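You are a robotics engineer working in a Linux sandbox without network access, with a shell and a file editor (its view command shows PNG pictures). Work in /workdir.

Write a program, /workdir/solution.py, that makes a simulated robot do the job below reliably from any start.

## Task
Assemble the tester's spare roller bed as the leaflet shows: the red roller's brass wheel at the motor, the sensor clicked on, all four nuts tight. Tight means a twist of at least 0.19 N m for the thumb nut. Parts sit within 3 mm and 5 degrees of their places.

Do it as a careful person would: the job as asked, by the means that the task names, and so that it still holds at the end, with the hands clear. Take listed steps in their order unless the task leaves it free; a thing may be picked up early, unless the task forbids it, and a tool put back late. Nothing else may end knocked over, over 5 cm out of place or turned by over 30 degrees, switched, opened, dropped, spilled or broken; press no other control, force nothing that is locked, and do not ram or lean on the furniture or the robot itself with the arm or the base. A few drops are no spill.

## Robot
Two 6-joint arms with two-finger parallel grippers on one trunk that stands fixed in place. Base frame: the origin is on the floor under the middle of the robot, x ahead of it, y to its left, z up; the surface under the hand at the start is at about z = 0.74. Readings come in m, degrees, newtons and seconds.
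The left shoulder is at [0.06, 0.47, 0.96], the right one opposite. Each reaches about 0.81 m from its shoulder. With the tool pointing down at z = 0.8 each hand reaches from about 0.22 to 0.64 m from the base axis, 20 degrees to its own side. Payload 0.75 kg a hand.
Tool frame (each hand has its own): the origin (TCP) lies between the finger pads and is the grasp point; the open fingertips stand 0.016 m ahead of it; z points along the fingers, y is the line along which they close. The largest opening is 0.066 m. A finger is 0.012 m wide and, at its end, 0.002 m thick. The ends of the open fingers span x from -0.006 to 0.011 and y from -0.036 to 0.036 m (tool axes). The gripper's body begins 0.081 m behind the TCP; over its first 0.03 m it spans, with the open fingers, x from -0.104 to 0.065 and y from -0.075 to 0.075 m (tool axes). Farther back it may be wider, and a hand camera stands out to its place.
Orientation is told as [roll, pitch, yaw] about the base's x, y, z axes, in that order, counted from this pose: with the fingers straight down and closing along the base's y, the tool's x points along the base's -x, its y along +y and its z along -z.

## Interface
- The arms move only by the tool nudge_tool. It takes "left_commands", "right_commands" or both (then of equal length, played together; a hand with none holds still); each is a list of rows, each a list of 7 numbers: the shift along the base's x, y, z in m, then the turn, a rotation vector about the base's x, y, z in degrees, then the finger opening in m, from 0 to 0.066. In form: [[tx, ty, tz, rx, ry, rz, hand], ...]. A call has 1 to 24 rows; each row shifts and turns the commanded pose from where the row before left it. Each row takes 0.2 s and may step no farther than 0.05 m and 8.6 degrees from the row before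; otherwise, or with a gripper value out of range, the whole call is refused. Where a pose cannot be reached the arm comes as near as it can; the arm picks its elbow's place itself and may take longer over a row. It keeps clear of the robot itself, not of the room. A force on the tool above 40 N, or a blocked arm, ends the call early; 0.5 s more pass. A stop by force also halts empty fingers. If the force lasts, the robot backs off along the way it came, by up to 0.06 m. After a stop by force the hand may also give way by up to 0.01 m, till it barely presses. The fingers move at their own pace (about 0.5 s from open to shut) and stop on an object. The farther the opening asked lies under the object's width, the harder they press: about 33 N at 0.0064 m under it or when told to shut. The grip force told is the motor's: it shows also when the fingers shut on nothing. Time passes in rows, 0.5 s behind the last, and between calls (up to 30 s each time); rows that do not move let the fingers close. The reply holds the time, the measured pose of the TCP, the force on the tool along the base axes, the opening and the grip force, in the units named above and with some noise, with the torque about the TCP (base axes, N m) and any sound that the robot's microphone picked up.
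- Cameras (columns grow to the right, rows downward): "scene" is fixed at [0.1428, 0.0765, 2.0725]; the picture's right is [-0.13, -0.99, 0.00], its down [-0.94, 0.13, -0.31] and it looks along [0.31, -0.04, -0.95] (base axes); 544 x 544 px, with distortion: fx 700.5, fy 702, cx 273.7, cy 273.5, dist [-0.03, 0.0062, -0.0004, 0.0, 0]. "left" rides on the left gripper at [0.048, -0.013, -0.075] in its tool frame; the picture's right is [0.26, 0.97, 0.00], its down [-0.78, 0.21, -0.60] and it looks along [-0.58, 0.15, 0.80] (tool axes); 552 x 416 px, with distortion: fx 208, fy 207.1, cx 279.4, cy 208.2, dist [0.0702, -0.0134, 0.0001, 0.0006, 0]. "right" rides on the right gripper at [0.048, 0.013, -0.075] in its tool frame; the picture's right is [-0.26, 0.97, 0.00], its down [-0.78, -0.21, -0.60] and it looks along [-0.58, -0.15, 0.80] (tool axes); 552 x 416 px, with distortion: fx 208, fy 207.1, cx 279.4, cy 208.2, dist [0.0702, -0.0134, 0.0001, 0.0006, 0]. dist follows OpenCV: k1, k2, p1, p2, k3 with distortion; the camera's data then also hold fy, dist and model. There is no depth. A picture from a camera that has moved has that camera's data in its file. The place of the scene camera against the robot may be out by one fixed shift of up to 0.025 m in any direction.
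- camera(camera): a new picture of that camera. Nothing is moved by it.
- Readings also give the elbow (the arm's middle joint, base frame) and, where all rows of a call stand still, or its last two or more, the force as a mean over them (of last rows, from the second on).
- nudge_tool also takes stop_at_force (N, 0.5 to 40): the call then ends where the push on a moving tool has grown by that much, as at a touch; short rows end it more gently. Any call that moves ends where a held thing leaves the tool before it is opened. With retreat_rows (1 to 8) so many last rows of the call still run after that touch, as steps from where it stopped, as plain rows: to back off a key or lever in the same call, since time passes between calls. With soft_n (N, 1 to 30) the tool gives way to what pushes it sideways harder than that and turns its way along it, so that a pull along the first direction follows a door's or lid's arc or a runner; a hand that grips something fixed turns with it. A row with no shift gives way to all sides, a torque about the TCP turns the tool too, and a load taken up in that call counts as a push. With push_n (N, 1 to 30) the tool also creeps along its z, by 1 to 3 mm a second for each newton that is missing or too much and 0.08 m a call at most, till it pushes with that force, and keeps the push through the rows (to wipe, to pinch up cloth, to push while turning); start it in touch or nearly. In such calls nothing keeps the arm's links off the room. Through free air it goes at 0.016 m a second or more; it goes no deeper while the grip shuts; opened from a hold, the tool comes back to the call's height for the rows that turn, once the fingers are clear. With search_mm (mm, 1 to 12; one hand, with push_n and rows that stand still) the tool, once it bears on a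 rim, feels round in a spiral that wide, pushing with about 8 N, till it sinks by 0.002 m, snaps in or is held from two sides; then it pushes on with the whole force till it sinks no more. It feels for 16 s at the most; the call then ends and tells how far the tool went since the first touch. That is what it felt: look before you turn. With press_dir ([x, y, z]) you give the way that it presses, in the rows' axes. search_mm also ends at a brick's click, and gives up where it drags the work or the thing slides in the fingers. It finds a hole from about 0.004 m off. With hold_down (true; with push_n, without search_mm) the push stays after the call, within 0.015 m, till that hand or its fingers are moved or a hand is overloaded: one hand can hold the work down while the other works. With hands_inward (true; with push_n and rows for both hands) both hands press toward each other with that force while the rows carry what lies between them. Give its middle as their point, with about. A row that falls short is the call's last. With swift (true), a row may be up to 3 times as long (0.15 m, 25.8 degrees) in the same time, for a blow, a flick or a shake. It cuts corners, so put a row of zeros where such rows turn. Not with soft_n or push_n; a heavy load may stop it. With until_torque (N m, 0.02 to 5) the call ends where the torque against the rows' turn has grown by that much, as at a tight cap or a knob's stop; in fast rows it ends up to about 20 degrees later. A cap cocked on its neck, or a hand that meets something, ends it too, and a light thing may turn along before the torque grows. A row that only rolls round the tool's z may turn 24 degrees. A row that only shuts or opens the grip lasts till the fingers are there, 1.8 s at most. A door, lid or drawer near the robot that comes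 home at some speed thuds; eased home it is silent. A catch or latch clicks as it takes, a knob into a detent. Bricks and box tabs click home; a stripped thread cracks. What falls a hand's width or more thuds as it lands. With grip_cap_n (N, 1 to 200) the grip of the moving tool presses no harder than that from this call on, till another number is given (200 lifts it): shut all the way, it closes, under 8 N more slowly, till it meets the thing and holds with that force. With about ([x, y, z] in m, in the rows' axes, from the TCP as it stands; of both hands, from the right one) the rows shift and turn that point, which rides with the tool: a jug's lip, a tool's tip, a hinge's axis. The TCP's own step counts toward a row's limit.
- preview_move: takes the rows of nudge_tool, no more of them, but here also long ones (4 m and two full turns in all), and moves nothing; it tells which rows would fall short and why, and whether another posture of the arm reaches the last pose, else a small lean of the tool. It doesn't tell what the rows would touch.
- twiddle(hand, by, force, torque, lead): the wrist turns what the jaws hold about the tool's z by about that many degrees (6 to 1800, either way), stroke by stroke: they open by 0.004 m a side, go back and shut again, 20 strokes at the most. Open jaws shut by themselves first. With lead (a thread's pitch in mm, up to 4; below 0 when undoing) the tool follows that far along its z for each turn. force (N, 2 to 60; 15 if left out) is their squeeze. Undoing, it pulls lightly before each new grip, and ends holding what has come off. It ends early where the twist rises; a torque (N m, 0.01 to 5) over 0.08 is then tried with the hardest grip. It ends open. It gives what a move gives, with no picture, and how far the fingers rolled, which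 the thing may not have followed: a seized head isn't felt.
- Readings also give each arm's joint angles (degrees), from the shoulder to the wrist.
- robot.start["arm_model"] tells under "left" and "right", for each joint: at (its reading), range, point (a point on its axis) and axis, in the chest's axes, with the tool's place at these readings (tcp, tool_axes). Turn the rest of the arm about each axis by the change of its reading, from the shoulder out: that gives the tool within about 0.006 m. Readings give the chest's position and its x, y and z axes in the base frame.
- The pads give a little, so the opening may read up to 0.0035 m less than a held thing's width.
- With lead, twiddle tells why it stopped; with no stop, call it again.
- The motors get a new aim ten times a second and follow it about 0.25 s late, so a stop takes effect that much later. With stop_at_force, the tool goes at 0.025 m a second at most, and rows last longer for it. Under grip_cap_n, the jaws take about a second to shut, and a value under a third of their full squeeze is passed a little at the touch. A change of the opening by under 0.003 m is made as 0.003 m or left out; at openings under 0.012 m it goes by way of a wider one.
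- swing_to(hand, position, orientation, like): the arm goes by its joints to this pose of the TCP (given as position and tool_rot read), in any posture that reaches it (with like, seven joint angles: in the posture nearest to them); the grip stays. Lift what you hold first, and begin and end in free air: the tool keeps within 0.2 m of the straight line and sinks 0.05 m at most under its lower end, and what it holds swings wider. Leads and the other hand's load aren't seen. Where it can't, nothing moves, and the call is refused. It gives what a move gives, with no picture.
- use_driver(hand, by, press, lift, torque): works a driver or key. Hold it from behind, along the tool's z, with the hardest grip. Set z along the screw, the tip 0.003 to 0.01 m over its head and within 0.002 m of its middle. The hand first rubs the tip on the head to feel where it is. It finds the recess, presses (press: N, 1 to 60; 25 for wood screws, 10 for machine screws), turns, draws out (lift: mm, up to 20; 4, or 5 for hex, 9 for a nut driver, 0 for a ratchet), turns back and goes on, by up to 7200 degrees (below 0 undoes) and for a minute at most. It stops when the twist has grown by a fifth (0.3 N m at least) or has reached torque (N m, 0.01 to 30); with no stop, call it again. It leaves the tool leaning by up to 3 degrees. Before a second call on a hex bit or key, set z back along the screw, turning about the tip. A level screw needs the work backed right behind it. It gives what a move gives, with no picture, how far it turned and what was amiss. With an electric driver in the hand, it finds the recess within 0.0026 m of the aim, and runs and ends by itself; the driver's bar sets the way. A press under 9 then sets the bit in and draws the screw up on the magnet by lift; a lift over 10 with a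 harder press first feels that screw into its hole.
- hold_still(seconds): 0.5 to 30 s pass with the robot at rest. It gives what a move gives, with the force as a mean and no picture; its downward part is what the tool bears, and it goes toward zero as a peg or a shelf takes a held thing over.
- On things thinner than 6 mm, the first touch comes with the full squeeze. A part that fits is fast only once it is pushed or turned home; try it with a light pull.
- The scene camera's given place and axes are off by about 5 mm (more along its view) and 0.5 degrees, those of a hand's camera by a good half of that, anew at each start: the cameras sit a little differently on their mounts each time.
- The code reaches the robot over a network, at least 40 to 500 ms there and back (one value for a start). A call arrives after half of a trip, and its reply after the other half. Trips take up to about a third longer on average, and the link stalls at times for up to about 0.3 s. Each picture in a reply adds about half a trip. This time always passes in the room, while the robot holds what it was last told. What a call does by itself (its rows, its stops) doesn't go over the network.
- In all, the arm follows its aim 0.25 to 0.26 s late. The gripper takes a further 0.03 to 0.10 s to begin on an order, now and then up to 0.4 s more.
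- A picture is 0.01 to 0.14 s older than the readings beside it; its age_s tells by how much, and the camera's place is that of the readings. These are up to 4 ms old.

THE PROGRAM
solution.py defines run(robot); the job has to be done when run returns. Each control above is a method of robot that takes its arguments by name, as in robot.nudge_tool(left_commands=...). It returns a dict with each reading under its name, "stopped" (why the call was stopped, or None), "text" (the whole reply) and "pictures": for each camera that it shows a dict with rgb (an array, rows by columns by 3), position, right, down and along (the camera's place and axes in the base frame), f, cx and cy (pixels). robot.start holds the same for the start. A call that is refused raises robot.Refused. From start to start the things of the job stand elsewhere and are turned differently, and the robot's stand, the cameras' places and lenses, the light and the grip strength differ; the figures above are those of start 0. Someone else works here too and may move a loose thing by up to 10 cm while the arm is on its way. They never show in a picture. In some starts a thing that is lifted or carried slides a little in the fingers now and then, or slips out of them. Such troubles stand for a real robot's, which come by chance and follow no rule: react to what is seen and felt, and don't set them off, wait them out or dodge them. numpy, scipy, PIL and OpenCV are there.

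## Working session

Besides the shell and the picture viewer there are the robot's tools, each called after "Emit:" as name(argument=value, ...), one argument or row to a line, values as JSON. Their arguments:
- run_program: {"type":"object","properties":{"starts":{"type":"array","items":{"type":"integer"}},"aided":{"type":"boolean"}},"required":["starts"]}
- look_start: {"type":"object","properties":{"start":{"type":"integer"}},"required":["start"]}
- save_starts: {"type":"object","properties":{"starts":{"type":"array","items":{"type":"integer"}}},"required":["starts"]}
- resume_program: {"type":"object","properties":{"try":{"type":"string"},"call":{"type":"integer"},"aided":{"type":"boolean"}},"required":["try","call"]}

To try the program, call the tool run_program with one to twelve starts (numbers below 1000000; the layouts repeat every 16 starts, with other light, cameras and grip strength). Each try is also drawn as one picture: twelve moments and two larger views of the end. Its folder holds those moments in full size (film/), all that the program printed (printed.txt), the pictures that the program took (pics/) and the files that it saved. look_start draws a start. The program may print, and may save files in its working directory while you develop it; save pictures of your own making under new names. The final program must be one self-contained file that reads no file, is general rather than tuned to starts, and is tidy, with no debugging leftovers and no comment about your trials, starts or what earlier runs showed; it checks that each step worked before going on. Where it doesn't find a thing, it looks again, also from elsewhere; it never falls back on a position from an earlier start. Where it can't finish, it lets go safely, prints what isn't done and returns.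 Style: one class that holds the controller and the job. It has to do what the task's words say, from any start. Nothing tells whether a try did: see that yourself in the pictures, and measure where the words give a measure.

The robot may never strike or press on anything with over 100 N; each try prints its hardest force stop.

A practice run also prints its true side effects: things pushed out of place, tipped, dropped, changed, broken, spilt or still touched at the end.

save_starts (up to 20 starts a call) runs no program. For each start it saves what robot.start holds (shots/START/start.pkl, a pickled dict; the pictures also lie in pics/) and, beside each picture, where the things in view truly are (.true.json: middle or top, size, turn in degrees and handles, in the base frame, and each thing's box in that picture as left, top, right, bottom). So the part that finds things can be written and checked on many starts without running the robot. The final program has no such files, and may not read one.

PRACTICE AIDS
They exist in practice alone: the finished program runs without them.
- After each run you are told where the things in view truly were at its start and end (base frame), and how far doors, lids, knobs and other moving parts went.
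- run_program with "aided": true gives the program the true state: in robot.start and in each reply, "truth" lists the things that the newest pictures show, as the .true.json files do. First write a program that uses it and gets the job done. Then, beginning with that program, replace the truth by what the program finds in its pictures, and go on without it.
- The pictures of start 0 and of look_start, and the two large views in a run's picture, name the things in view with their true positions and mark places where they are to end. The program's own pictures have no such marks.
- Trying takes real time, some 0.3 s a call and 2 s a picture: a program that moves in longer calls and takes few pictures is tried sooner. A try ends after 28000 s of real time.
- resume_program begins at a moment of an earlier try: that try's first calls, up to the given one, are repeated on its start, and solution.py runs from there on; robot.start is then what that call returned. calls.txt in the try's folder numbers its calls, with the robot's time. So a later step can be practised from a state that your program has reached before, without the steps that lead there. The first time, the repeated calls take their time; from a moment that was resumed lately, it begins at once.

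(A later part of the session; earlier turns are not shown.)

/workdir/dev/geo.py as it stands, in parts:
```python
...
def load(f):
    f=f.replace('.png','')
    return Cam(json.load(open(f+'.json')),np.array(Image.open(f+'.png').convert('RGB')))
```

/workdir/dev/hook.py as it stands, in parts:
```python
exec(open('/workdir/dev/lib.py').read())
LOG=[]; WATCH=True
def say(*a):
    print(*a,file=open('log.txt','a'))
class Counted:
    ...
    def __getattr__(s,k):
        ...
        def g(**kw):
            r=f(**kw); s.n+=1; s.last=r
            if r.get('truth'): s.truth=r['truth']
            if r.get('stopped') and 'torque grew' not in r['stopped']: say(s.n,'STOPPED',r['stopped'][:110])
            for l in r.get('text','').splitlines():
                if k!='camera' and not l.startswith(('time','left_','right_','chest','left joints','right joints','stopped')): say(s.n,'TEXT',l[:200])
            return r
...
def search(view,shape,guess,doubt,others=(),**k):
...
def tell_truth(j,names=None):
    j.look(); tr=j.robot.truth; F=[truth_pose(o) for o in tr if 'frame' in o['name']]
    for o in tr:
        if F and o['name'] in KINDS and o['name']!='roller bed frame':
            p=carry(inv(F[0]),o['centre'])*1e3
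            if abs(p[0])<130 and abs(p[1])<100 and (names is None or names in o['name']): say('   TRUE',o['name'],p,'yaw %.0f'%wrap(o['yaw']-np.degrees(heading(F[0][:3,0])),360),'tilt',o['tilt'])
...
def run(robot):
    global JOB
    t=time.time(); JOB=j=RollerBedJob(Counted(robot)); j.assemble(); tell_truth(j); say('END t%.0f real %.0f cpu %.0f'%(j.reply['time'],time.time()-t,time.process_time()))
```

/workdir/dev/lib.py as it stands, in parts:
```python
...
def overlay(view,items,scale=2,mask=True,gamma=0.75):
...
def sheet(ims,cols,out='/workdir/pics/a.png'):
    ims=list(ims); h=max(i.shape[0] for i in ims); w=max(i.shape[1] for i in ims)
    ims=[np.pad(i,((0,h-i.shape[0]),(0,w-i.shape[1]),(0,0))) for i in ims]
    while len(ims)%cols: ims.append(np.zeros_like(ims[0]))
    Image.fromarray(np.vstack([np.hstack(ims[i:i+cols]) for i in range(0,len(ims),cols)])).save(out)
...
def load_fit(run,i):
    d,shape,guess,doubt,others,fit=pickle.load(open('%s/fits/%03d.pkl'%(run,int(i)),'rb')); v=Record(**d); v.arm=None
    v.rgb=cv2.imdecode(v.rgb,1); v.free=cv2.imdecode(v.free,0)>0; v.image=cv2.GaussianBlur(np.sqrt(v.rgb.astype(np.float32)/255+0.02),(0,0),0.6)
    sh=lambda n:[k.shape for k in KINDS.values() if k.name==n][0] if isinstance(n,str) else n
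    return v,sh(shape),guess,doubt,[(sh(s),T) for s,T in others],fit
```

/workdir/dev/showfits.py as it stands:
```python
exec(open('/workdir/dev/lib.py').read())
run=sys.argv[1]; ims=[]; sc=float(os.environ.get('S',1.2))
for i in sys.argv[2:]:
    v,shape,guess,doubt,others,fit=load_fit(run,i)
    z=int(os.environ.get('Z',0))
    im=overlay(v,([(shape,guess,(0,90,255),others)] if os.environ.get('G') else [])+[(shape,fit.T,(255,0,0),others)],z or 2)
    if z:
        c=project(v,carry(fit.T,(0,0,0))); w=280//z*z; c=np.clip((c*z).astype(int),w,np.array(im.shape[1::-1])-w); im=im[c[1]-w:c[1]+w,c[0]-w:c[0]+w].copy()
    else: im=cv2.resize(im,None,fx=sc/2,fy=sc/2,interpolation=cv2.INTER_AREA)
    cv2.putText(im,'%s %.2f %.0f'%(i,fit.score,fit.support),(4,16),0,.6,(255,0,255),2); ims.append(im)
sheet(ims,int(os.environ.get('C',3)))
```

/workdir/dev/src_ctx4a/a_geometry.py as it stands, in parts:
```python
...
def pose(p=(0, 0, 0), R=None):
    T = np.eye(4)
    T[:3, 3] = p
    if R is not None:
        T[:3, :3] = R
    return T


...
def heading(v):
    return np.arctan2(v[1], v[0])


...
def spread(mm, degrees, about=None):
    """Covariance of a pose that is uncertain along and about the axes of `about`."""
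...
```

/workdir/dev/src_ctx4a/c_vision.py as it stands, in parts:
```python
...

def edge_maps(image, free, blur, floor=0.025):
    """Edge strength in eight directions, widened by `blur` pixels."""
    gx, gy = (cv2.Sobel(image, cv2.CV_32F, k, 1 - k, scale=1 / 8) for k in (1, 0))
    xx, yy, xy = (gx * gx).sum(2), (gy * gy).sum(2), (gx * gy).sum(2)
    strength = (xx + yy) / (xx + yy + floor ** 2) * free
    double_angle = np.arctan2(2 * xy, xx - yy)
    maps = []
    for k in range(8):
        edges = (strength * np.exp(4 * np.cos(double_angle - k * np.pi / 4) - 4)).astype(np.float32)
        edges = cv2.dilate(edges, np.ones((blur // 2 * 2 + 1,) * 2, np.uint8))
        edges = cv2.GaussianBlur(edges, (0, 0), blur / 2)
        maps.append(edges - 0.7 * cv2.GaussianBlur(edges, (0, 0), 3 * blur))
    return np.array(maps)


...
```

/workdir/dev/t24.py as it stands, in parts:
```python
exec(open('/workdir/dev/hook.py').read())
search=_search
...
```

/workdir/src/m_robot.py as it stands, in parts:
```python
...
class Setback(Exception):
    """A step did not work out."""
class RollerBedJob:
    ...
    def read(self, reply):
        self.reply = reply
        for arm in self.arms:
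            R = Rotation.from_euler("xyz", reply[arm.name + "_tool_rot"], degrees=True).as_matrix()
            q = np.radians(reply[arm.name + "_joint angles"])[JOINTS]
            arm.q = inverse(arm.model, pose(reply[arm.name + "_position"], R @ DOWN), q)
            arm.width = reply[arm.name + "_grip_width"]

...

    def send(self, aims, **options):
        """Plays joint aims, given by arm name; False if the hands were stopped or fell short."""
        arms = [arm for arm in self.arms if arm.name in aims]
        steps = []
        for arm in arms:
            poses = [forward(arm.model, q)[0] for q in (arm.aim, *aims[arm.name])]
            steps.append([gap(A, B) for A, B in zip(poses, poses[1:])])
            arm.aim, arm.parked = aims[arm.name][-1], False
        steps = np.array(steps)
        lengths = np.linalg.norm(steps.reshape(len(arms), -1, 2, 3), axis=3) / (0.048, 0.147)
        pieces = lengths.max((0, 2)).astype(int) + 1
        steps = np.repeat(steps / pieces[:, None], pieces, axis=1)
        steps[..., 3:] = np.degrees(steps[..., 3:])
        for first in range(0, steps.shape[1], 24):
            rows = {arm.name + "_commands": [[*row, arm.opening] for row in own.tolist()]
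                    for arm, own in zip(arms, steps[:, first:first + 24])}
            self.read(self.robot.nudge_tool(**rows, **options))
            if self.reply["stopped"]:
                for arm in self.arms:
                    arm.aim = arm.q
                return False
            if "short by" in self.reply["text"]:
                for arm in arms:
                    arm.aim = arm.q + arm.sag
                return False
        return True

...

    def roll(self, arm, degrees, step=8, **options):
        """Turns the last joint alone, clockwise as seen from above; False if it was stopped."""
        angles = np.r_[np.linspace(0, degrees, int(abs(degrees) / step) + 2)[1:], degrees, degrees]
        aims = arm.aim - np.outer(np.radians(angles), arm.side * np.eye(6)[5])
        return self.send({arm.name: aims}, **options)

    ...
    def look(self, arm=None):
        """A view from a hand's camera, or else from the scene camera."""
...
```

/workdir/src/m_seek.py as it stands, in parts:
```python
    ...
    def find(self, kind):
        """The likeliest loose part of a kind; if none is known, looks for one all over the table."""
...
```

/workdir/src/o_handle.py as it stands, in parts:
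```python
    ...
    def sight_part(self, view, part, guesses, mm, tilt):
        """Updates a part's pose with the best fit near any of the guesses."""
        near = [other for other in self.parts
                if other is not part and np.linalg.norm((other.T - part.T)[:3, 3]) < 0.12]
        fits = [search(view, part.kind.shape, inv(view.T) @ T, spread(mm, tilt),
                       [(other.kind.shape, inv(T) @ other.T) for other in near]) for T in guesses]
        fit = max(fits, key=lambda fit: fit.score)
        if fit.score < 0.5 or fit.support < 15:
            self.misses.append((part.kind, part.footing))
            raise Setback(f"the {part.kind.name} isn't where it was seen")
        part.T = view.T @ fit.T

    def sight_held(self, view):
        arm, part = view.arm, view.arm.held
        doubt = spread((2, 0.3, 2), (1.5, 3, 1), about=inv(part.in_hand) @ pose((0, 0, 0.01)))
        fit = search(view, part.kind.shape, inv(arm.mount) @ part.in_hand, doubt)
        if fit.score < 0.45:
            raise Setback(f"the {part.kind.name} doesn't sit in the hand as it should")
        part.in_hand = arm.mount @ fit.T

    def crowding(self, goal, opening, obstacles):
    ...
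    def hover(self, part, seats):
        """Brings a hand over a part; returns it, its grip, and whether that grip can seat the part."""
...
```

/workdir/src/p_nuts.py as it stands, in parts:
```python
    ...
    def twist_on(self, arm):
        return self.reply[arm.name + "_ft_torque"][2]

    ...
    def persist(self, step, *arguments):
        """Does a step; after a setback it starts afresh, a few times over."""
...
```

```bash
cd /workdir; grep -E "^(6[4-9]|7[0-9]|8[0-9]) " runs/032_start2/log.txt | cut -c1-160; cat runs/032_start2/printed.txt | head; python3 - <<'E'
import json
for f in ['shots/2']:
    import glob
    for p in glob.glob(f+'/pics/*scene*.true.json'):
        for o in json.load(open(p))if isinstance(json.load(open(p)),list) else json.load(open(p))['things']: print({k:o[k] for k in o if k in('name','centre','yaw','tilt','middle','turn')})
E
```

```text
64 fit_part ==== red roller [-67.   0.] t153
67    fit21 red roller score 0.84 sup 110 [-2.    5.53  1.53 -0.33  0.    3.  ]
67    fit22 red roller score 0.83 sup 140 [ 2.   -5.53  1.47  0.45  0.    2.98]
68 pick left [542.63 295.59 757.53] tilt 0 lean 0 roll -0 yaw 7
69    fit23 red roller score 0.72 sup 120 [-0.18 -0.04 -0.42 -0.13 -0.   -0.  ]
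71    fit24 red roller score 0.75 sup 116 [-0.1   0.16  0.24 -0.02 -0.   -0.08]
74   pick -> 0.0192 [ 0.   -1.19  0.05 -0.08 -0.07 -0.14]
75    fit25 red roller score 0.80 sup 92 [-0.07  0.3   0.46  0.35 -0.04 -0.23]
79    fit26 red roller score 0.77 sup 92 [-0.04  0.14  0.2  -0.12 -0.04  0.04]
79    fit27 frame score 0.86 sup 292 [-0.02  0.64  1.28  0.07 -0.15 -0.01]
81    fit28 red roller score 0.77 sup 90 [0.   0.   0.07 0.11 0.   0.02]
81    fit29 frame score 0.81 sup 217 [ 0.28 -0.37  0.91  0.02 -0.1  -0.04]
87   lower -> True [ 0.12  0.42 -0.11  0.04  0.12 -0.13] lean 0 roll -0 yaw -179 [-2.8, 2.6, 4.5]
88    fit30 red roller score 0.75 sup 91 [-0.01 -0.    0.05 -0.12 -0.02  0.08]
88    fit31 frame score 0.77 sup 186 [ 0.32 -0.63  0.57 -0.07 -0.12 -0.1 ]
88   looks_seated -> True
The roller bed is assembled.
{'name': 'roller bed frame', 'centre': [0.43, 0.048, 0.77], 'yaw': -103.0, 'tilt': 0}
{'name': 'drive roller', 'centre': [0.549, 0.302, 0.759], 'yaw': -82.0, 'tilt': 7}
{'name': 'idle roller', 'centre': [0.528, 0.396, 0.759], 'yaw': -82.0, 'tilt': 7}
{'name': 'idle roller', 'centre': [0.535, 0.349, 0.759], 'yaw': -82.0, 'tilt': 7}
{'name': 'idle roller', 'centre': [0.548, 0.254, 0.759], 'yaw': -82.0, 'tilt': 7}
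{'name': 'clamp bar', 'centre': [0.53, -0.235, 0.758], 'yaw': -90.0, 'tilt': 0}
{'name': 'clamp bar', 'centre': [0.58, -0.235, 0.758], 'yaw': -90.0, 'tilt': 0}
{'name': 'speed sensor', 'centre': [0.455, -0.335, 0.756], 'yaw': -90.0, 'tilt': 0}
{'name': 'thumb nut', 'centre': [0.465, -0.133, 0.751], 'yaw': 90.0, 'tilt': 0}
{'name': 'thumb nut', 'centre': [0.443, -0.185, 0.751], 'yaw': 90.0, 'tilt': 0}
{'name': 'thumb nut', 'centre': [0.467, -0.268, 0.751], 'yaw': 48.0, 'tilt': 0}
{'name': 'thumb nut', 'centre': [0.303, -0.337, 0.747], 'yaw': -54.0, 'tilt': 0}
{'name': 'clamp tray', 'centre': [0.51, -0.235, 0.746], 'yaw': -90.0, 'tilt': 0}
{'name': 'roller tray', 'centre': [0.538, 0.324, 0.748], 'yaw': -82.0, 'tilt': 0}
```

```bash
cd /workdir; S=1.3 C=2 python3 dev/showfits.py runs/032_start2 21 22 25 26
```

```text
(no output)
```

View /workdir/pics/a.png

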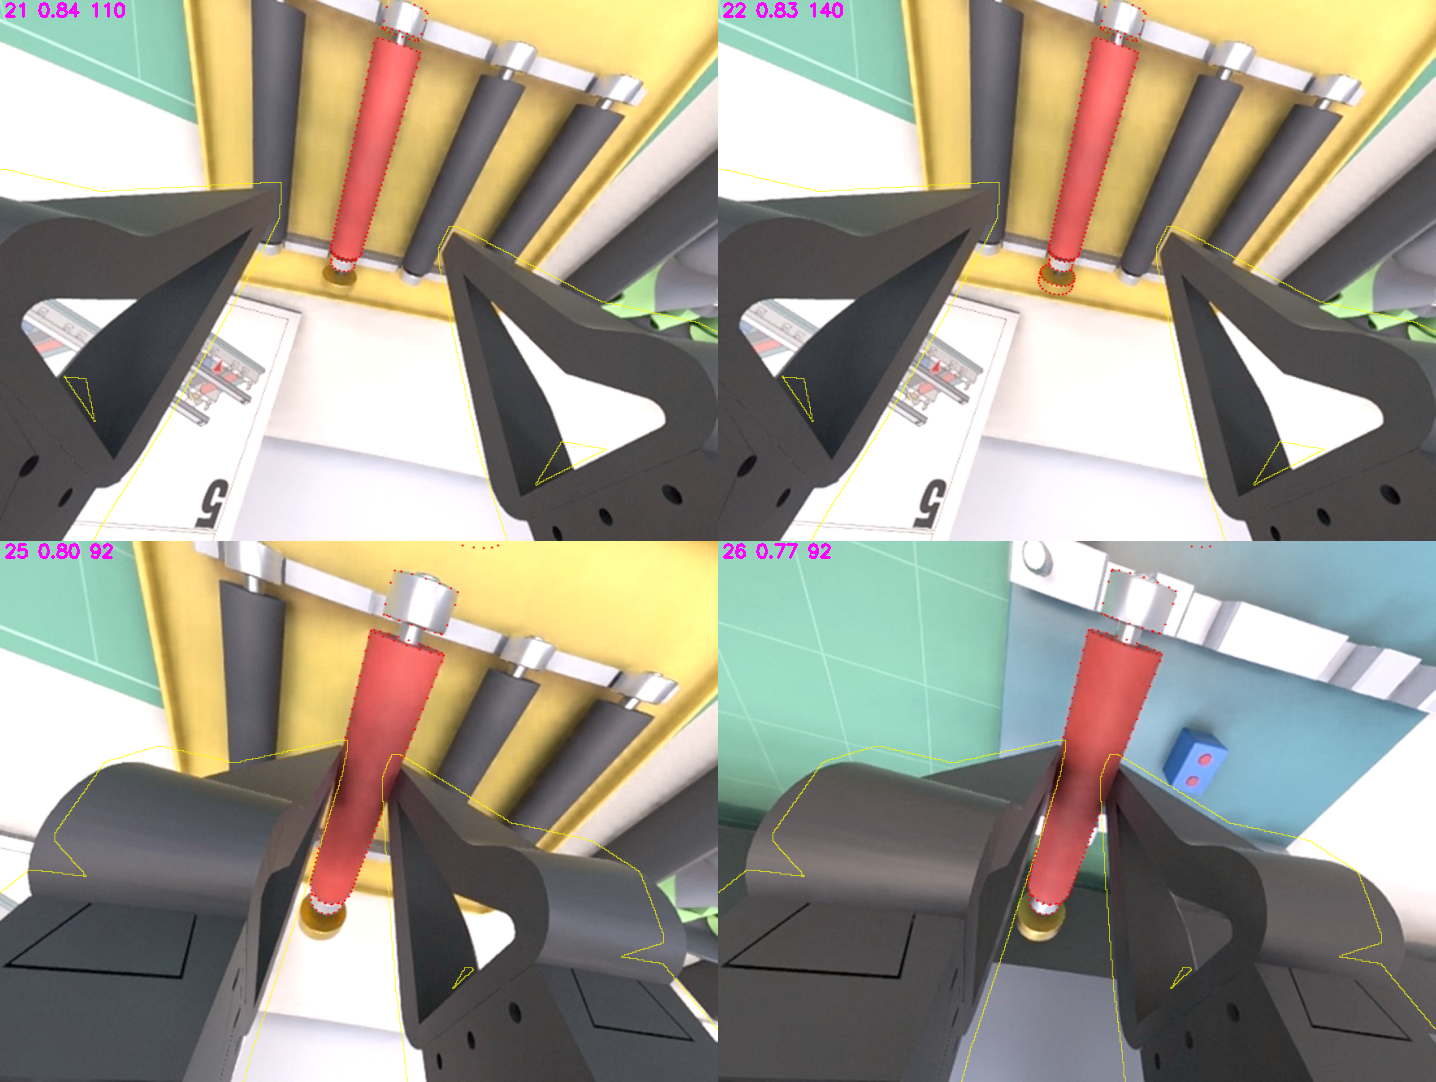

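```bash
cd /workdir; grep -E "^(17[7-9]|18[0-9]|19[0-9]|20[0-9]|21[0-9]) " runs/032_start2/log.txt | cut -c1-160; python3 - <<'E'
import json,glob
for n in range(16):
    p=glob.glob('/workdir/shots/%d/pics/*scene*.true.json'%n)[0]; d=json.load(open(p)); d=d if isinstance(d,list) else d['things']
    F=[o for o in d if 'frame' in o['name']][0]
    print(n,'F',F['centre'][:2],F['yaw'],[(o['centre'],o['yaw'],o['tilt']) for o in d if o['name']=='clamp bar'],[(o['name'][:5],o['tilt']) for o in d if o['name'] in('speed sensor','thumb nut') and o['tilt']>3])
E
```

```text
177 fit_part ==== clamp bar [ 0. 61.] t381
181    fit66 clamp bar score 0.93 sup 146 [  6.76  -1.14  -1.42 -10.47  -1.1    0.29]
181    fit67 clamp bar score 0.69 sup 104 [  3.8   -4.18   0.43 -10.44  -0.35  -1.84]
182 pick right [ 529.26 -237.26  758.18] tilt 11 lean 13 roll -10 yaw 90
183    fit68 clamp bar score 0.86 sup 127 [-0.63  0.21  1.    5.39  0.47 -0.06]
185    fit69 clamp bar score 0.87 sup 132 [-0.08  0.    0.37 -0.9   0.02  0.03]
189   pick -> 0.0154 [ 0.95  0.    0.59  0.14 -0.06  0.01]
190    fit70 clamp bar score 0.65 sup 74 [-1.38 -0.45  2.83  0.85  0.59 -0.05]
192    fit71 clamp bar score 0.79 sup 92 [ 0.45 -0.14 -0.46  0.29 -0.1  -0.07]
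192    fit72 frame score 0.70 sup 146 [-0.72  1.31 -0.26 -0.04  0.16 -0.1 ]
194    fit73 clamp bar score 0.82 sup 97 [ 0.12  0.02  0.22  0.83  0.15 -0.02]
194    fit74 frame score 0.64 sup 132 [-0.47  0.87  0.28  0.08  0.04 -0.05]
200   lower -> True [-0.56  2.2   2.66  0.63 -0.21  0.1 ] lean 7 roll -2 yaw 91 [-2.6, -4.6, -1.6]
201   lower -> True [-1.03  2.2   1.69  0.44 -0.2   0.24] lean 7 roll -2 yaw 91 [-4.7, -5.6, -2.6]
202    fit75 clamp bar score 0.72 sup 86 [ 0.01  0.06 -0.03 -0.68  0.75 -0.2 ]
202    fit76 frame score 0.63 sup 140 [ 0.02  0.53  0.47 -0.03 -0.02 -0.15]
202   looks_seated -> True
205 fit_part ==== clamp bar [  0. -61.] t438
207    fit77 clamp bar score 0.94 sup 146 [  6.33  -1.44  -1.8  -10.18  -0.82   0.28]
207    fit78 clamp bar score 0.70 sup 104 [  2.93  -2.19  -0.17 -10.21  -0.31  -0.96]
208 pick right [ 579.56 -237.7   757.8 ] tilt 10 lean 10 roll -10 yaw 89
209    fit79 clamp bar score 0.91 sup 138 [-0.67 -0.07  1.21  3.43  0.38 -0.06]
211    fit80 clamp bar score 0.89 sup 137 [-0.14  0.08  0.69 -0.4  -0.18  0.06]
214   pick -> 0.0154 [ 0.64  0.    0.57 -0.05 -0.19  0.05]
215    fit81 clamp bar score 0.69 sup 84 [-1.56 -0.55  1.99  0.39  0.42  0.04]
217    fit82 clamp bar score 0.89 sup 113 [ 0.67 -0.14 -0.6  -2.3  -0.08 -0.06]
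217    fit83 frame score 0.69 sup 155 [-0.09  0.55  0.04 -0.   -0.   -0.01]
219    fit84 clamp bar score 0.85 sup 108 [ 0.14  0.03  0.1  -0.53  0.08 -0.  ]
219    fit85 frame score 0.65 sup 110 [-0.06 -0.22  0.55  0.1  -0.   -0.27]
0 F [0.536, 0.031] -90.0 [([0.58, -0.235, 0.758], -90.0, 0), ([0.661, -0.219, 0.758], 108.0, 0)] []
1 F [0.515, -0.009] -171.0 [([0.53, -0.285, 0.758], -90.0, 0), ([0.58, -0.285, 0.758], -90.0, 0)] []
2 F [0.43, 0.048] -103.0 [([0.53, -0.235, 0.758], -90.0, 0), ([0.58, -0.235, 0.758], -90.0, 0)] []
3 F [0.502, 0.001] -78.0 [([0.58, -0.285, 0.758], -90.0, 0), ([0.659, -0.161, 0.758], -98.0, 0)] []
4 F [0.573, 0.027] 5.0 [([0.522, -0.264, 0.758], -89.0, 0), ([0.625, -0.26, 0.756], -112.0, 12)] []
5 F [0.417, 0.027] 178.0 [([0.524, -0.264, 0.758], 97.0, 0), ([0.58, -0.285, 0.758], -90.0, 0)] []
6 F [0.552, 0.052] -81.0 [([0.53, -0.235, 0.758], -90.0, 0), ([0.58, -0.235, 0.758], -90.0, 0)] []
7 F [0.591, 0.05] -102.0 [([0.58, -0.235, 0.758], -90.0, 0), ([0.642, -0.3, 0.758], -99.0, 0)] []
8 F [0.546, -0.016] 3.0 [([0.58, -0.285, 0.758], -90.0, 0), ([0.63, -0.285, 0.758], -90.0, 0)] []
9 F [0.572, -0.105] -97.0 [([0.58, -0.385, 0.758], -90.0, 0), ([0.655, -0.367, 0.755], 90.0, 14)] []
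10 F [0.576, -0.051] 17.0 [([0.577, -0.447, 0.758], -88.0, 0), ([0.67, -0.346, 0.757], -72.0, 15)] []
11 F [0.5, 0.011] -91.0 [([0.519, -0.244, 0.758], -85.0, 0), ([0.58, -0.285, 0.758], -90.0, 0)] []
12 F [0.537, 0.038] 10.0 [([0.517, -0.296, 0.758], -75.0, 0), ([0.633, -0.231, 0.746], 87.0, 0)] []
13 F [0.489, -0.004] -94.0 [([0.415, -0.436, 0.748], 177.0, 90), ([0.619, -0.367, 0.757], -125.0, 9)] []
14 F [0.459, -0.05] -7.0 [([0.527, -0.367, 0.758], 79.0, 0), ([0.606, -0.388, 0.758], 78.0, 0)] []
15 F [0.466, -0.052] 86.0 [([0.58, -0.335, 0.758], -90.0, 0), ([0.675, -0.23, 0.748], -92.0, 90)] []
```

```bash
cd /workdir; S=1.3 C=2 python3 dev/showfits.py runs/032_start2 66 69 70 73
```

```text
(no output)
```

View /workdir/pics/a.png

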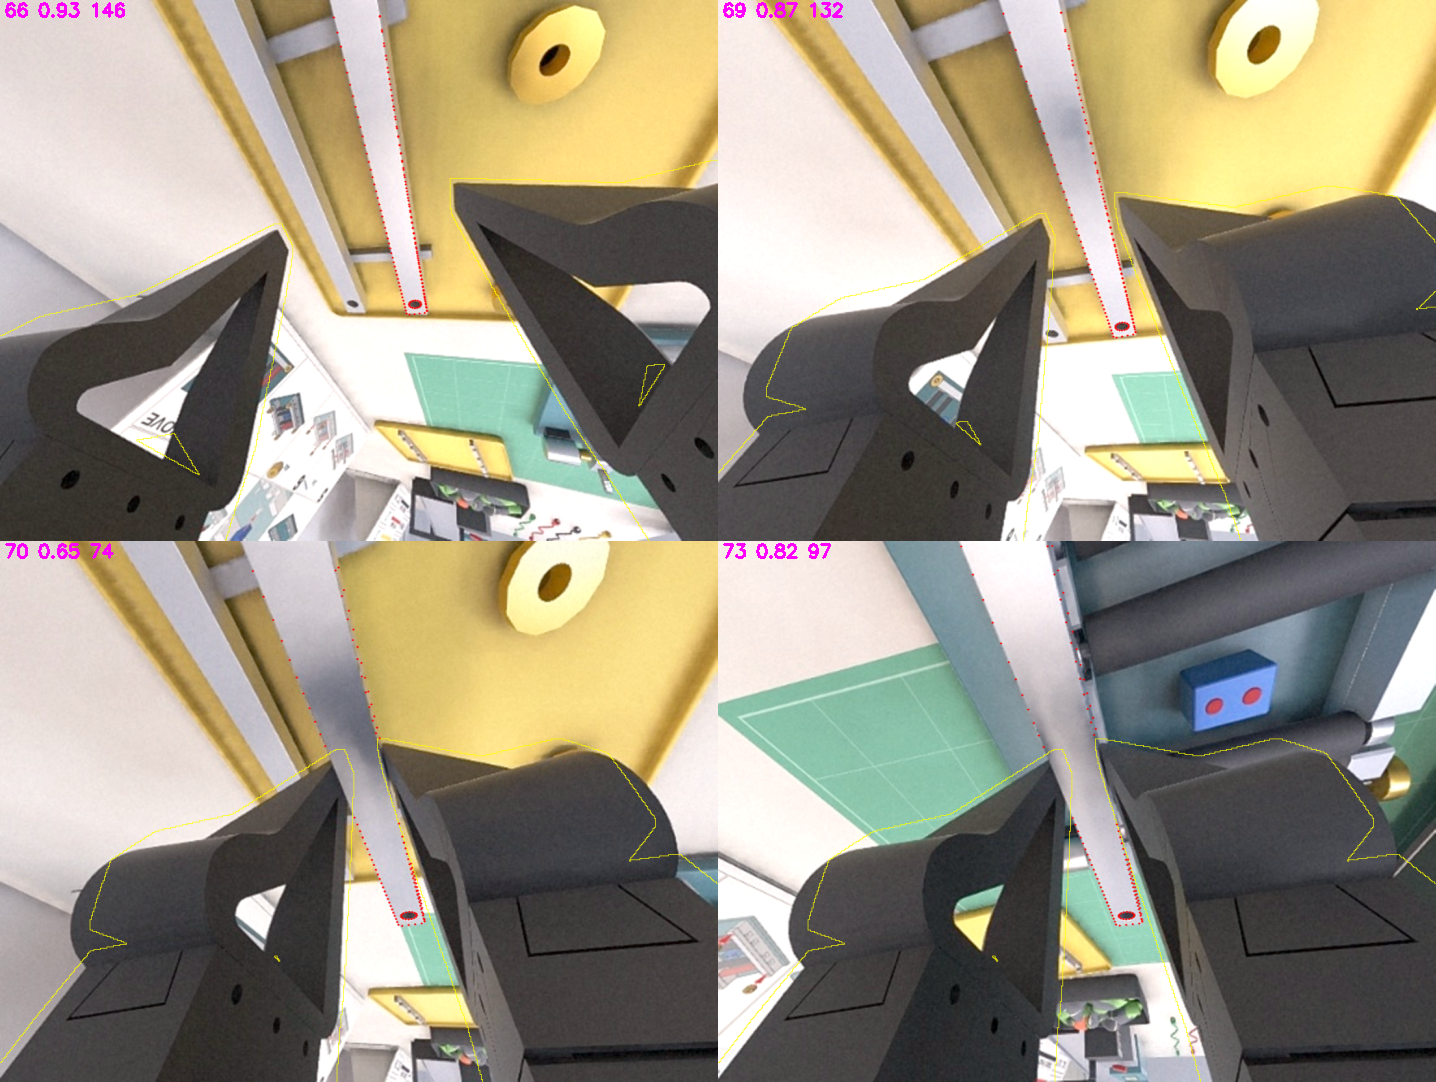

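```bash
cd /workdir; cp -r src dev/src_ctx5a; python3 - <<'E'
import re
def sub(f,a,b):
    s=open(f).read(); assert s.count(a)==1,(f,a,s.count(a)); open(f,'w').write(s.replace(a,b))
sub('src/c_vision.py','''def edge_maps(''','''def evidence(fit):
    """Edges found less edges missed: compares fits that show different amounts of a shape."""
    return fit.support * (1 - 0.55 / max(fit.score, 0.01))


def edge_maps(''')
sub('src/o_handle.py','''        fit = max(fits, key=lambda fit: fit.score)
        if fit.score < 0.5 or''','''        fit = max(fits, key=evidence)
        if fit.score < 0.5 or''')
sub('src/o_handle.py','''        doubt = spread((2, 0.3, 2), (1.5, 3, 1), about=inv(part.in_hand) @ pose((0, 0, 0.01)))
        fit = search(view, part.kind.shape, inv(arm.mount) @ part.in_hand, doubt)
        if fit.score < 0.45:
            raise Setback(f"the {part.kind.name} doesn't sit in the hand as it should")
        part.in_hand = arm.mount @ fit.T
''','''        doubt = spread((2, 0.3, 2), (0.5, 3, 1), about=inv(part.in_hand) @ pose((0, 0, 0.01)))
        fit = search(view, part.kind.shape, inv(arm.mount) @ part.in_hand, doubt)
        if fit.score < 0.45:
            raise Setback(f"the {part.kind.name} doesn't sit in the hand as it should")
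        part.in_hand = arm.mount @ fit.T
''')
sub('src/m_robot.py','''    def send(self, aims, **options):''','''    def send(self, aims, most_turn=8.4, **options):''')
sub('src/m_robot.py','''        lengths = np.linalg.norm(steps.reshape(len(arms), -1, 2, 3), axis=3) / (0.048, 0.147)
''','''        steps[..., 3:] = np.degrees(steps[..., 3:])
        lengths = np.linalg.norm(steps.reshape(len(arms), -1, 2, 3), axis=3) / (0.048, most_turn)
''')
sub('src/m_robot.py','''        steps[..., 3:] = np.degrees(steps[..., 3:])
        for first''','''        for first''')
sub('src/m_robot.py','''    def roll(self, arm, degrees, step=8, **options):''','''    def roll(self, arm, degrees, step=23, **options):''')
sub('src/m_robot.py','''        return self.send({arm.name: aims}, **options)''','''        return self.send({arm.name: aims}, most_turn=24, **options)''')
E
cat >> dev/hook.py <<'E'
E
python3 - <<'E'
s=open('/workdir/dev/hook.py').read()
s=s.replace("""            r=f(**kw); s.n+=1; s.last=r
""","""            t=time.time(); r=f(**kw); s.n+=1; s.last=r; print(s.n,k,'%.2f'%t,'%.2f'%(time.time()-t),r.get('time'),file=open('times.txt','a'))
""")
open('/workdir/dev/hook.py','w').write(s)
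E
cat > solution.py <<'E'
exec(open('/workdir/dev/hook.py').read())
def run(robot):
    global JOB
    t=time.time(); JOB=j=RollerBedJob(Counted(robot))
    try:
        j.persist(j.calibrate); j.persist(j.bring_frame_near)
        part=j.find(DRIVE_ROLLER); kind,seat=LEAFLET[1]; seats=[seat@T for T in kind.alike]
        arm=j.hover(part,seats)[0]; view=j.look(arm)
        j.sight_part(view, part, [part.footing @ stance for stance in kind.stances], (6, 6, 5), kind.tilt)
        say('red',part.T[:3,3],np.degrees(heading(part.T[:3,0])),[(o['centre'],o['yaw']) for o in j.robot.truth if 'drive' in o['name']])
        for a in (-120,240,-120):
            q=arm.q.copy(); t0=j.reply['time']
            r=j.roll(arm,a,until_torque=0.15); say('roll',r,np.degrees(arm.q-q),j.reply['time']-t0,j.twist_on(arm))
    except (Setback,robot.Refused) as e: say('FAIL',e)
    tell_truth(j); say('END t%.0f real %.0f cpu %.0f'%(j.reply['time'],time.time()-t,time.process_time()))
E
```

```text
(no output)
```

Emit:
run_program(
  starts=[1,4,12],
  aided=true,
)

```text
start 1: the program ran to its end; ended at 112 s after 49 calls; force stops 1, the hardest at 40 N; side effects: none; picture: runs/033_start1/film.png
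truly, at the start (base frame, m): roller bed frame middle [0.515, -0.009, 0.77], turned -171.0 degrees; drive roller middle [0.529, 0.25, 0.759], turned -77.0 degrees; idle roller middle [0.5, 0.342, 0.759], turned -77.0 degrees; idle roller middle [0.511, 0.295, 0.759], turned -77.0 degrees; idle roller middle [0.533, 0.202, 0.759], turned -77.0 degrees; clamp bar middle [0.53, -0.285, 0.758], turned -90.0 degrees; clamp bar middle [0.58, -0.285, 0.758], turned -90.0 degrees; speed sensor middle [0.455, -0.385, 0.756], turned -90.0 degrees; thumb nut middle [0.465, -0.183, 0.751], turned 90.0 degrees; thumb nut middle [0.443, -0.235, 0.751], turned 90.0 degrees; thumb nut middle [0.465, -0.287, 0.751], turned 90.0 degrees; thumb nut middle [0.392, -0.339, 0.747], turned 19.0 degrees; clamp tray middle [0.51, -0.285, 0.746], turned -90.0 degrees; roller tray middle [0.516, 0.271, 0.748], turned -77.0 degrees
truly, at the end (base frame, m): roller bed frame middle [0.364, -0.044, 0.77], turned -172.0 degrees; drive roller middle [0.529, 0.25, 0.759], turned -77.0 degrees; idle roller middle [0.5, 0.342, 0.759], turned -77.0 degrees; idle roller middle [0.511, 0.295, 0.759], turned -77.0 degrees; idle roller middle [0.533, 0.202, 0.759], turned -77.0 degrees; clamp bar middle [0.53, -0.285, 0.758], turned -90.0 degrees; clamp bar middle [0.58, -0.285, 0.758], turned -90.0 degrees; speed sensor middle [0.455, -0.385, 0.756], turned -90.0 degrees; thumb nut middle [0.465, -0.183, 0.751], turned 90.0 degrees; thumb nut middle [0.443, -0.235, 0.751], turned 90.0 degrees; thumb nut middle [0.465, -0.287, 0.751], turned 90.0 degrees; thumb nut middle [0.392, -0.339, 0.747], turned 19.0 degrees; roller tray middle [0.516, 0.271, 0.748], turned -77.0 degrees; playmat middle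 [0.486, 0.512, 0.76], its own corners [[0.415, 0.606, 0.745], [0.432, 0.429, 0.746], [0.558, 0.417, 0.778], [0.546, 0.606, 0.745]], 29% lying open; mat tray middle [0.485, 0.515, 0.757], turned -90.0 degrees; clamp tray middle [0.51, -0.285, 0.746], turned -90.0 degrees

start 4: the program ran to its end; ended at 137 s after 54 calls; force stops 0; side effects: none; picture: runs/033_start4/film.png
truly, at the start (base frame, m): roller bed frame middle [0.573, 0.027, 0.77], turned 5.0 degrees; drive roller middle [0.568, 0.295, 0.759], turned -87.0 degrees; idle roller middle [0.556, 0.39, 0.759], turned -87.0 degrees; idle roller middle [0.558, 0.342, 0.759], turned -87.0 degrees; idle roller middle [0.562, 0.247, 0.759], turned -87.0 degrees; clamp bar middle [0.522, -0.264, 0.758], turned -89.0 degrees; clamp bar middle [0.625, -0.26, 0.756], turned -112.0 degrees; speed sensor middle [0.348, -0.315, 0.752], turned -136.0 degrees; thumb nut middle [0.465, -0.133, 0.751], turned 90.0 degrees; thumb nut middle [0.443, -0.185, 0.751], turned 90.0 degrees; thumb nut middle [0.451, -0.226, 0.751], turned 167.0 degrees; thumb nut middle [0.353, -0.232, 0.747], turned -62.0 degrees; clamp tray middle [0.51, -0.235, 0.746], turned -90.0 degrees; roller tray middle [0.559, 0.317, 0.748], turned -87.0 degrees
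truly, at the end (base frame, m): roller bed frame middle [0.346, -0.005, 0.77], turned 4.0 degrees; drive roller middle [0.568, 0.295, 0.759], turned -87.0 degrees; idle roller middle [0.556, 0.39, 0.759], turned -87.0 degrees; idle roller middle [0.558, 0.342, 0.759], turned -87.0 degrees; idle roller middle [0.562, 0.247, 0.759], turned -87.0 degrees; clamp bar middle [0.522, -0.264, 0.758], turned -89.0 degrees; clamp bar middle [0.625, -0.26, 0.756], turned -112.0 degrees; speed sensor middle [0.348, -0.315, 0.752], turned -136.0 degrees; thumb nut middle [0.465, -0.133, 0.751], turned 90.0 degrees; thumb nut middle [0.443, -0.185, 0.751], turned 90.0 degrees; thumb nut middle [0.451, -0.226, 0.751], turned 167.0 degrees; thumb nut middle [0.353, -0.232, 0.747], turned -62.0 degrees; roller tray middle [0.559, 0.317, 0.748], turned -87.0 degrees; playmat middle [0.486, 0.562, 0.76], its own corners [[0.415, 0.656, 0.745], [0.433, 0.478, 0.746], [0.558, 0.467, 0.778], [0.546, 0.656, 0.745]], 29% lying open; mat tray middle [0.485, 0.565, 0.757], turned -90.0 degrees; roller bed leaflet middle [0.812, 0.076, 0.873], turned -91.0 degrees

start 12: the program ran to its end; ended at 135 s after 56 calls; force stops 0; side effects: none; picture: runs/033_start12/film.png
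truly, at the start (base frame, m): roller bed frame middle [0.537, 0.038, 0.77], turned 10.0 degrees; drive roller middle [0.561, 0.272, 0.759], turned -93.0 degrees; idle roller middle [0.559, 0.369, 0.759], turned -93.0 degrees; idle roller middle [0.556, 0.321, 0.759], turned -93.0 degrees; idle roller middle [0.551, 0.225, 0.759], turned -93.0 degrees; clamp bar middle [0.517, -0.296, 0.758], turned -75.0 degrees; clamp bar middle [0.633, -0.231, 0.746], turned 87.0 degrees; speed sensor middle [0.307, -0.311, 0.752], turned 171.0 degrees; thumb nut middle [0.465, -0.133, 0.751], turned 90.0 degrees; thumb nut middle [0.443, -0.185, 0.751], turned 90.0 degrees; thumb nut middle [0.309, -0.235, 0.747], turned 48.0 degrees; thumb nut middle [0.362, -0.24, 0.747], turned 172.0 degrees; roller tray middle [0.555, 0.296, 0.748], turned -93.0 degrees; clamp tray middle [0.51, -0.235, 0.746], turned -90.0 degrees
truly, at the end (base frame, m): roller bed frame middle [0.355, -0.001, 0.77], turned 4.0 degrees; drive roller middle [0.561, 0.272, 0.759], turned -93.0 degrees; idle roller middle [0.559, 0.369, 0.759], turned -93.0 degrees; idle roller middle [0.556, 0.321, 0.759], turned -93.0 degrees; idle roller middle [0.551, 0.225, 0.759], turned -93.0 degrees; clamp bar middle [0.517, -0.296, 0.758], turned -75.0 degrees; clamp bar middle [0.633, -0.231, 0.746], turned 87.0 degrees; speed sensor middle [0.307, -0.311, 0.752], turned 171.0 degrees; thumb nut middle [0.465, -0.133, 0.751], turned 90.0 degrees; thumb nut middle [0.443, -0.185, 0.751], turned 90.0 degrees; thumb nut middle [0.309, -0.235, 0.747], turned 48.0 degrees; thumb nut middle [0.362, -0.24, 0.747], turned 172.0 degrees; roller tray middle [0.555, 0.296, 0.748], turned -93.0 degrees; roller bed leaflet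 middle [0.794, 0.125, 0.873], turned -91.0 degrees; playmat middle [0.486, 0.562, 0.76], its own corners [[0.415, 0.656, 0.745], [0.432, 0.479, 0.746], [0.558, 0.467, 0.778], [0.546, 0.656, 0.745]], 29% lying open; mat tray middle [0.485, 0.565, 0.757], turned -90.0 degrees
```

```bash
cd /workdir; for s in 1 4 12; do echo == $s; head -1 runs/033_start$s/times.txt; tail -1 runs/033_start$s/times.txt; grep -v " fit[0-9].*\(frame\|fingers\)" runs/033_start$s/log.txt | cut -c1-200; done
```

```text
== 1
1 camera 1798152697.37 0.93 None
49 camera 1798152832.11 1.45 None
0 calibrate ====
5   find_frame -> [ 0.5  -0.   -2.98]
20   find_frame -> [ 0.51  0.02 -2.98]
21   spot_parts -> scene ssor(461 -375 1.76) rler(521 257 1.46) iler(532 210 1.54) iler(497 350 1.53) iler(509 303 1.52) cbar(586 -275 1.88) cbar(536 -276 1.85) tnut(397 -329 1.96) tnut(448 -226 1.91)
21 bring_frame_near ==== t49
21   best_spot -> [ 0.51  0.02 -2.98] [ 0.35 -0.02 -3.04] 390.6
36 TEXT left hand out of reach, approached as far as the arm can: row 12 (row 12: the arm would meet the robot's body; short by 0.015 m and 0.0 degrees)
39 STOPPED stopped in row 1 (right hand): the force on the tool passed its limit at 40 N (the readings are from after the
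39 TEXT stops so far: 1, the hardest at 40 N
40 TEXT stops so far: 1, the hardest at 40 N
41 TEXT stops so far: 1, the hardest at 40 N
42 TEXT stops so far: 1, the hardest at 40 N
43   find_frame -> [ 0.36 -0.02  3.28]
43   best_spot -> [ 0.36 -0.02  3.28] [ 0.35 -0.02  3.25] 3.1
43   bring_frame_near -> [ 0.36 -0.02  3.28] unhandy 7.8
44 TEXT stops so far: 1, the hardest at 40 N
45    fit13 red roller score 0.77 sup 105 [ 0.43  5.14  1.19 -0.88 -0.   -0.23]
45    fit14 red roller score 0.73 sup 127 [-0.44 -5.15  1.18  0.78  0.   -0.22]
red [0.52 0.26 0.76] -75.98051349457198 [([0.529, 0.25, 0.759], -77.0)]
46 TEXT stops so far: 1, the hardest at 40 N
roll True [ -0.55   0.01  -0.3    1.35   0.06 118.66] 3.0999999999999943 -0.03
47 TEXT stops so far: 1, the hardest at 40 N
roll True [   0.25    0.01    0.79   -0.6    -1.8  -239.22] 4.0 -0.03
48 TEXT stops so far: 1, the hardest at 40 N
roll True [  0.01  -0.01  -0.56  -0.8    1.39 120.45] 2.299999999999997 0.03
END t112 real 136 cpu 18
== 4
1 camera 1798152697.02 0.92 None
54 camera 1798152864.88 1.16 None
0 calibrate ====
5   find_frame -> [0.56 0.   0.09]
20   find_frame -> [0.58 0.01 0.09]
21   spot_parts -> scene ssor(352 -318 1.74) rler(562 293 1.69) iler(560 341 1.61) iler(557 389 1.58) iler(565 245 1.57) cbar(527 -267 1.81) cbar(630 -263 1.40) tnut(356 -233 2.03) tnut(455 -229 1.76)
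21 bring_frame_near ==== t55
21   best_spot -> [0.58 0.01 0.09] [ 0.35 -0.02  0.1 ] 593.8
36 TEXT left hand out of reach, approached as far as the arm can: row 14 (row 14: the arm would meet the robot's body; short by 0.007 m and 0.0 degrees)
40 TEXT left hand out of reach, approached as far as the arm can: row 1 (row 1: the arm would meet the robot's body; short by 0.011 m and 1.0 degrees)
40 SETBACK in move : a place is out of reach
40 recover  t101
46   find_frame -> [ 0.35 -0.03  0.07]
47   spot_parts -> scene ssor(350 -318 1.78) rler(562 294 1.69) iler(560 342 1.60) iler(558 390 1.58) iler(565 246 1.58) cbar(525 -267 1.85) cbar(631 -261 1.38) tnut(355 -233 2.03) tnut(454 -229 1.77)
47 bring_frame_near ==== t117
47   best_spot -> [ 0.35 -0.03  0.07] [ 0.35 -0.01  0.1 ] -3.1
47   bring_frame_near -> [ 0.35 -0.03  0.07] unhandy 4.9
50    fit13 red roller score 0.64 sup 109 [-0.49  1.33  2.27 -0.09  0.01  3.51]
50    fit14 red roller score 0.86 sup 114 [ 0.53 -1.36  2.15 -0.22 -0.    3.44]
red [0.56 0.29 0.76] -87.2153955759292 [([0.568, 0.295, 0.759], -87.0)]
roll True [  0.89  -0.16   1.38  -3.13  -1.52 122.46] 3.6999999999999886 0.0
52 TEXT left hand out of reach, approached as far as the arm can: row 7 (row 7: joint 6 at its end (1 is at the shoulder); short by 0.001 m and 20.0 degrees)
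roll False [  -0.79   -0.     -1.63    3.01    2.19 -134.61] 2.1999999999999886 0.05
roll True [  0.4    0.01   0.21  -1.54  -0.35 120.33] 2.6000000000000227 -0.03
END t137 real 169 cpu 19
== 12
1 camera 1798152697.01 0.91 None
56 camera 1798152860.87 1.21 None
0 calibrate ====
5   find_frame -> [0.55 0.01 0.18]
20   find_frame -> [0.54 0.02 0.18]
21   spot_parts -> scene ssor(305 -308 1.79) rler(548 277 1.66) iler(551 325 1.62) iler(546 229 1.56) iler(556 373 1.47) cbar(516 -293 1.77) cbar(623 -222 1.45) tnut(306 -232 1.99) tnut(359 -236 1.97)
21 bring_frame_near ==== t54
21   best_spot -> [0.54 0.02 0.18] [ 0.35 -0.01  0.1 ] 462.9
38 TEXT left hand out of reach, approached as far as the arm can: row 13 (row 13: the arm would meet the robot's body; short by 0.015 m and 0.0 degrees)
42 TEXT left hand out of reach, approached as far as the arm can: row 1 (row 1: the arm would meet the robot's body; short by 0.013 m and 1.0 degrees)
42 SETBACK in move : a place is out of reach
42 recover  t100
49   find_frame -> [ 0.35 -0.02  0.07]
50   spot_parts -> scene ssor(306 -309 1.80) rler(548 277 1.65) iler(551 325 1.63) iler(546 229 1.55) iler(557 373 1.46) cbar(516 -292 1.76) cbar(624 -227 1.44) tnut(307 -233 1.98) tnut(360 -237 1.98)
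50 bring_frame_near ==== t116
50   best_spot -> [ 0.35 -0.02  0.07] [ 0.35 -0.01  0.1 ] -2.1
50   bring_frame_near -> [ 0.35 -0.02  0.07] unhandy 7.2
52    fit13 red roller score 0.77 sup 117 [-1.07  1.12  3.45 -0.14 -0.   -2.21]
52    fit14 red roller score 0.81 sup 143 [ 1.07 -1.11  3.39  0.23  0.   -2.2 ]
red [0.55 0.28 0.76] -92.85162724234803 [([0.561, 0.272, 0.759], -93.0)]
roll True [ -0.96  -0.04  -0.43   3.23   0.16 117.02] 3.799999999999983 -0.06
roll True [   0.55   -0.56    3.04   -1.8    -3.9  -237.97] 3.4000000000000057 0.01
roll True [  0.32  -0.03  -2.44  -1.59   3.62 120.55] 2.4000000000000057 -0.01
END t134 real 165 cpu 19
```

View /workdir/runs/033_start1/film.png

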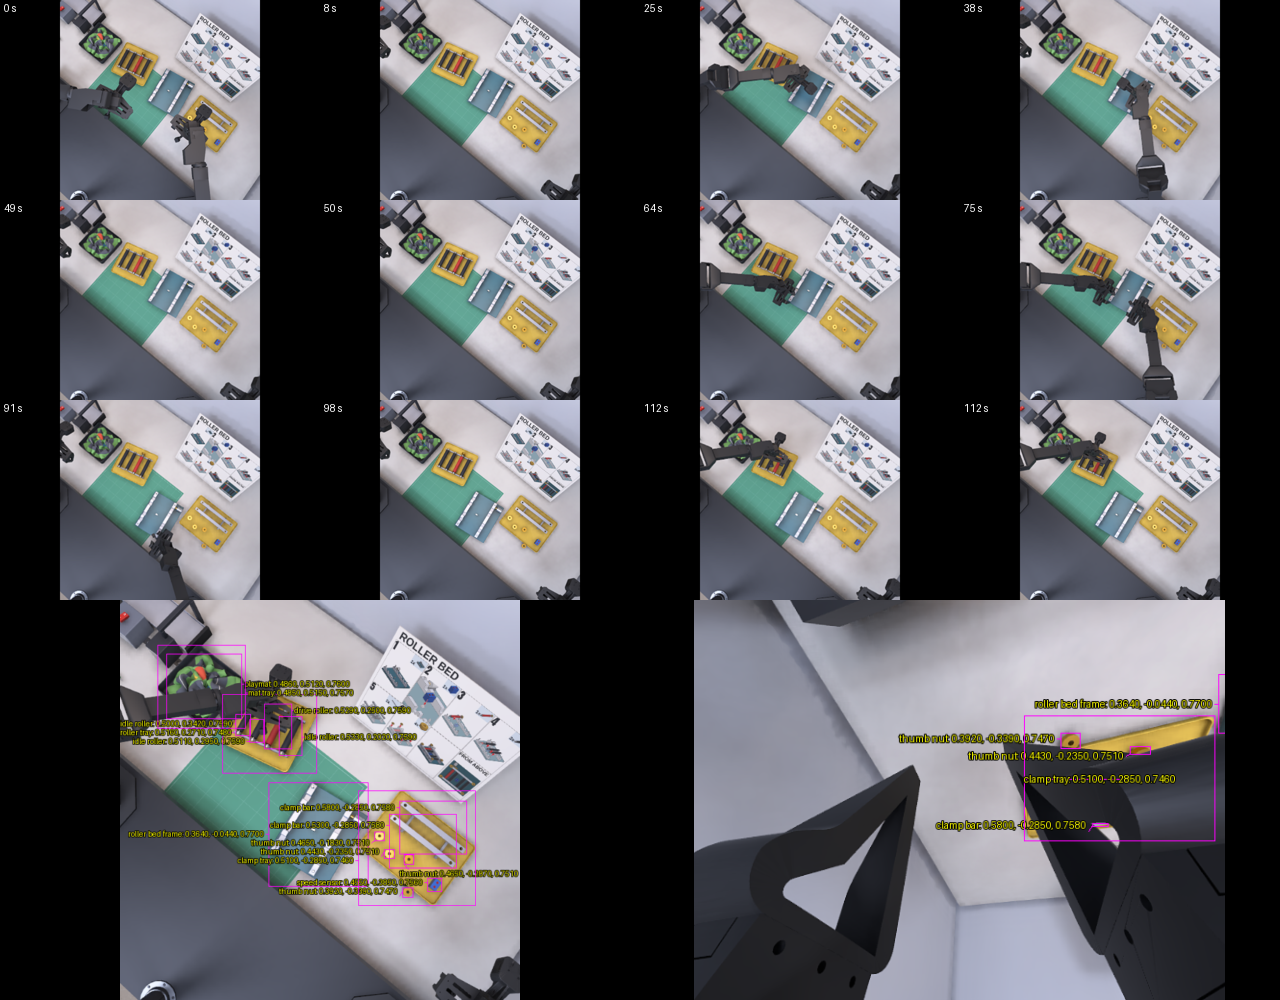

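```bash
cd /workdir; sed -n 30,44p runs/033_start1/calls.txt; ls runs/033_start1 runs/033_start1/film; grep -n "TRUNK\|robot's body" dev/*.py | head -20
```

```text
30 71.7 s nudge_tool
31 73.2 s nudge_tool
32 74.6 s nudge_tool
33 76.2 s nudge_tool
34 77.6 s nudge_tool
35 79.0 s nudge_tool
36 82.1 s nudge_tool
37 82.9 s nudge_tool
38 84.3 s nudge_tool
39 85.2 s nudge_tool
40 90.7 s nudge_tool
41 92.1 s nudge_tool
42 97.6 s nudge_tool
43 97.7 s camera
44 102.4 s nudge_tool
runs/033_start1:
calls.txt
ck_21.pkl
film
film.png
fits
log.txt
pics
printed.txt
solution.py
times.txt

runs/033_start1/film:
00_0s.png
01_8s.png
02_25s.png
03_38s.png
04_49s.png
05_50s.png
06_64s.png
07_75s.png
08_91s.png
09_98s.png
10_112s.png
11_112s.png
```

```bash
cd /workdir; cat > dev/t30.py <<'E'
exec(open('/workdir/dev/lib.py').read())
ims=[]
for run,i in (('033_start1',13),('033_start1',14),('033_start4',13),('033_start4',14),('033_start12',13),('033_start12',14)):
    v,shape,guess,doubt,others,fit=load_fit('runs/'+run,i)
    im=overlay(v,[(shape,fit.T,(0,0,255),others)],2)[0:620,300:800].copy()
    cv2.putText(im,'%s %d %.2f %.0f'%(run,i,fit.score,fit.support),(4,16),0,.6,(255,0,255),2); ims.append(im)
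sheet(ims,3)
E
python3 dev/t30.py
```

```text
(no output)
```

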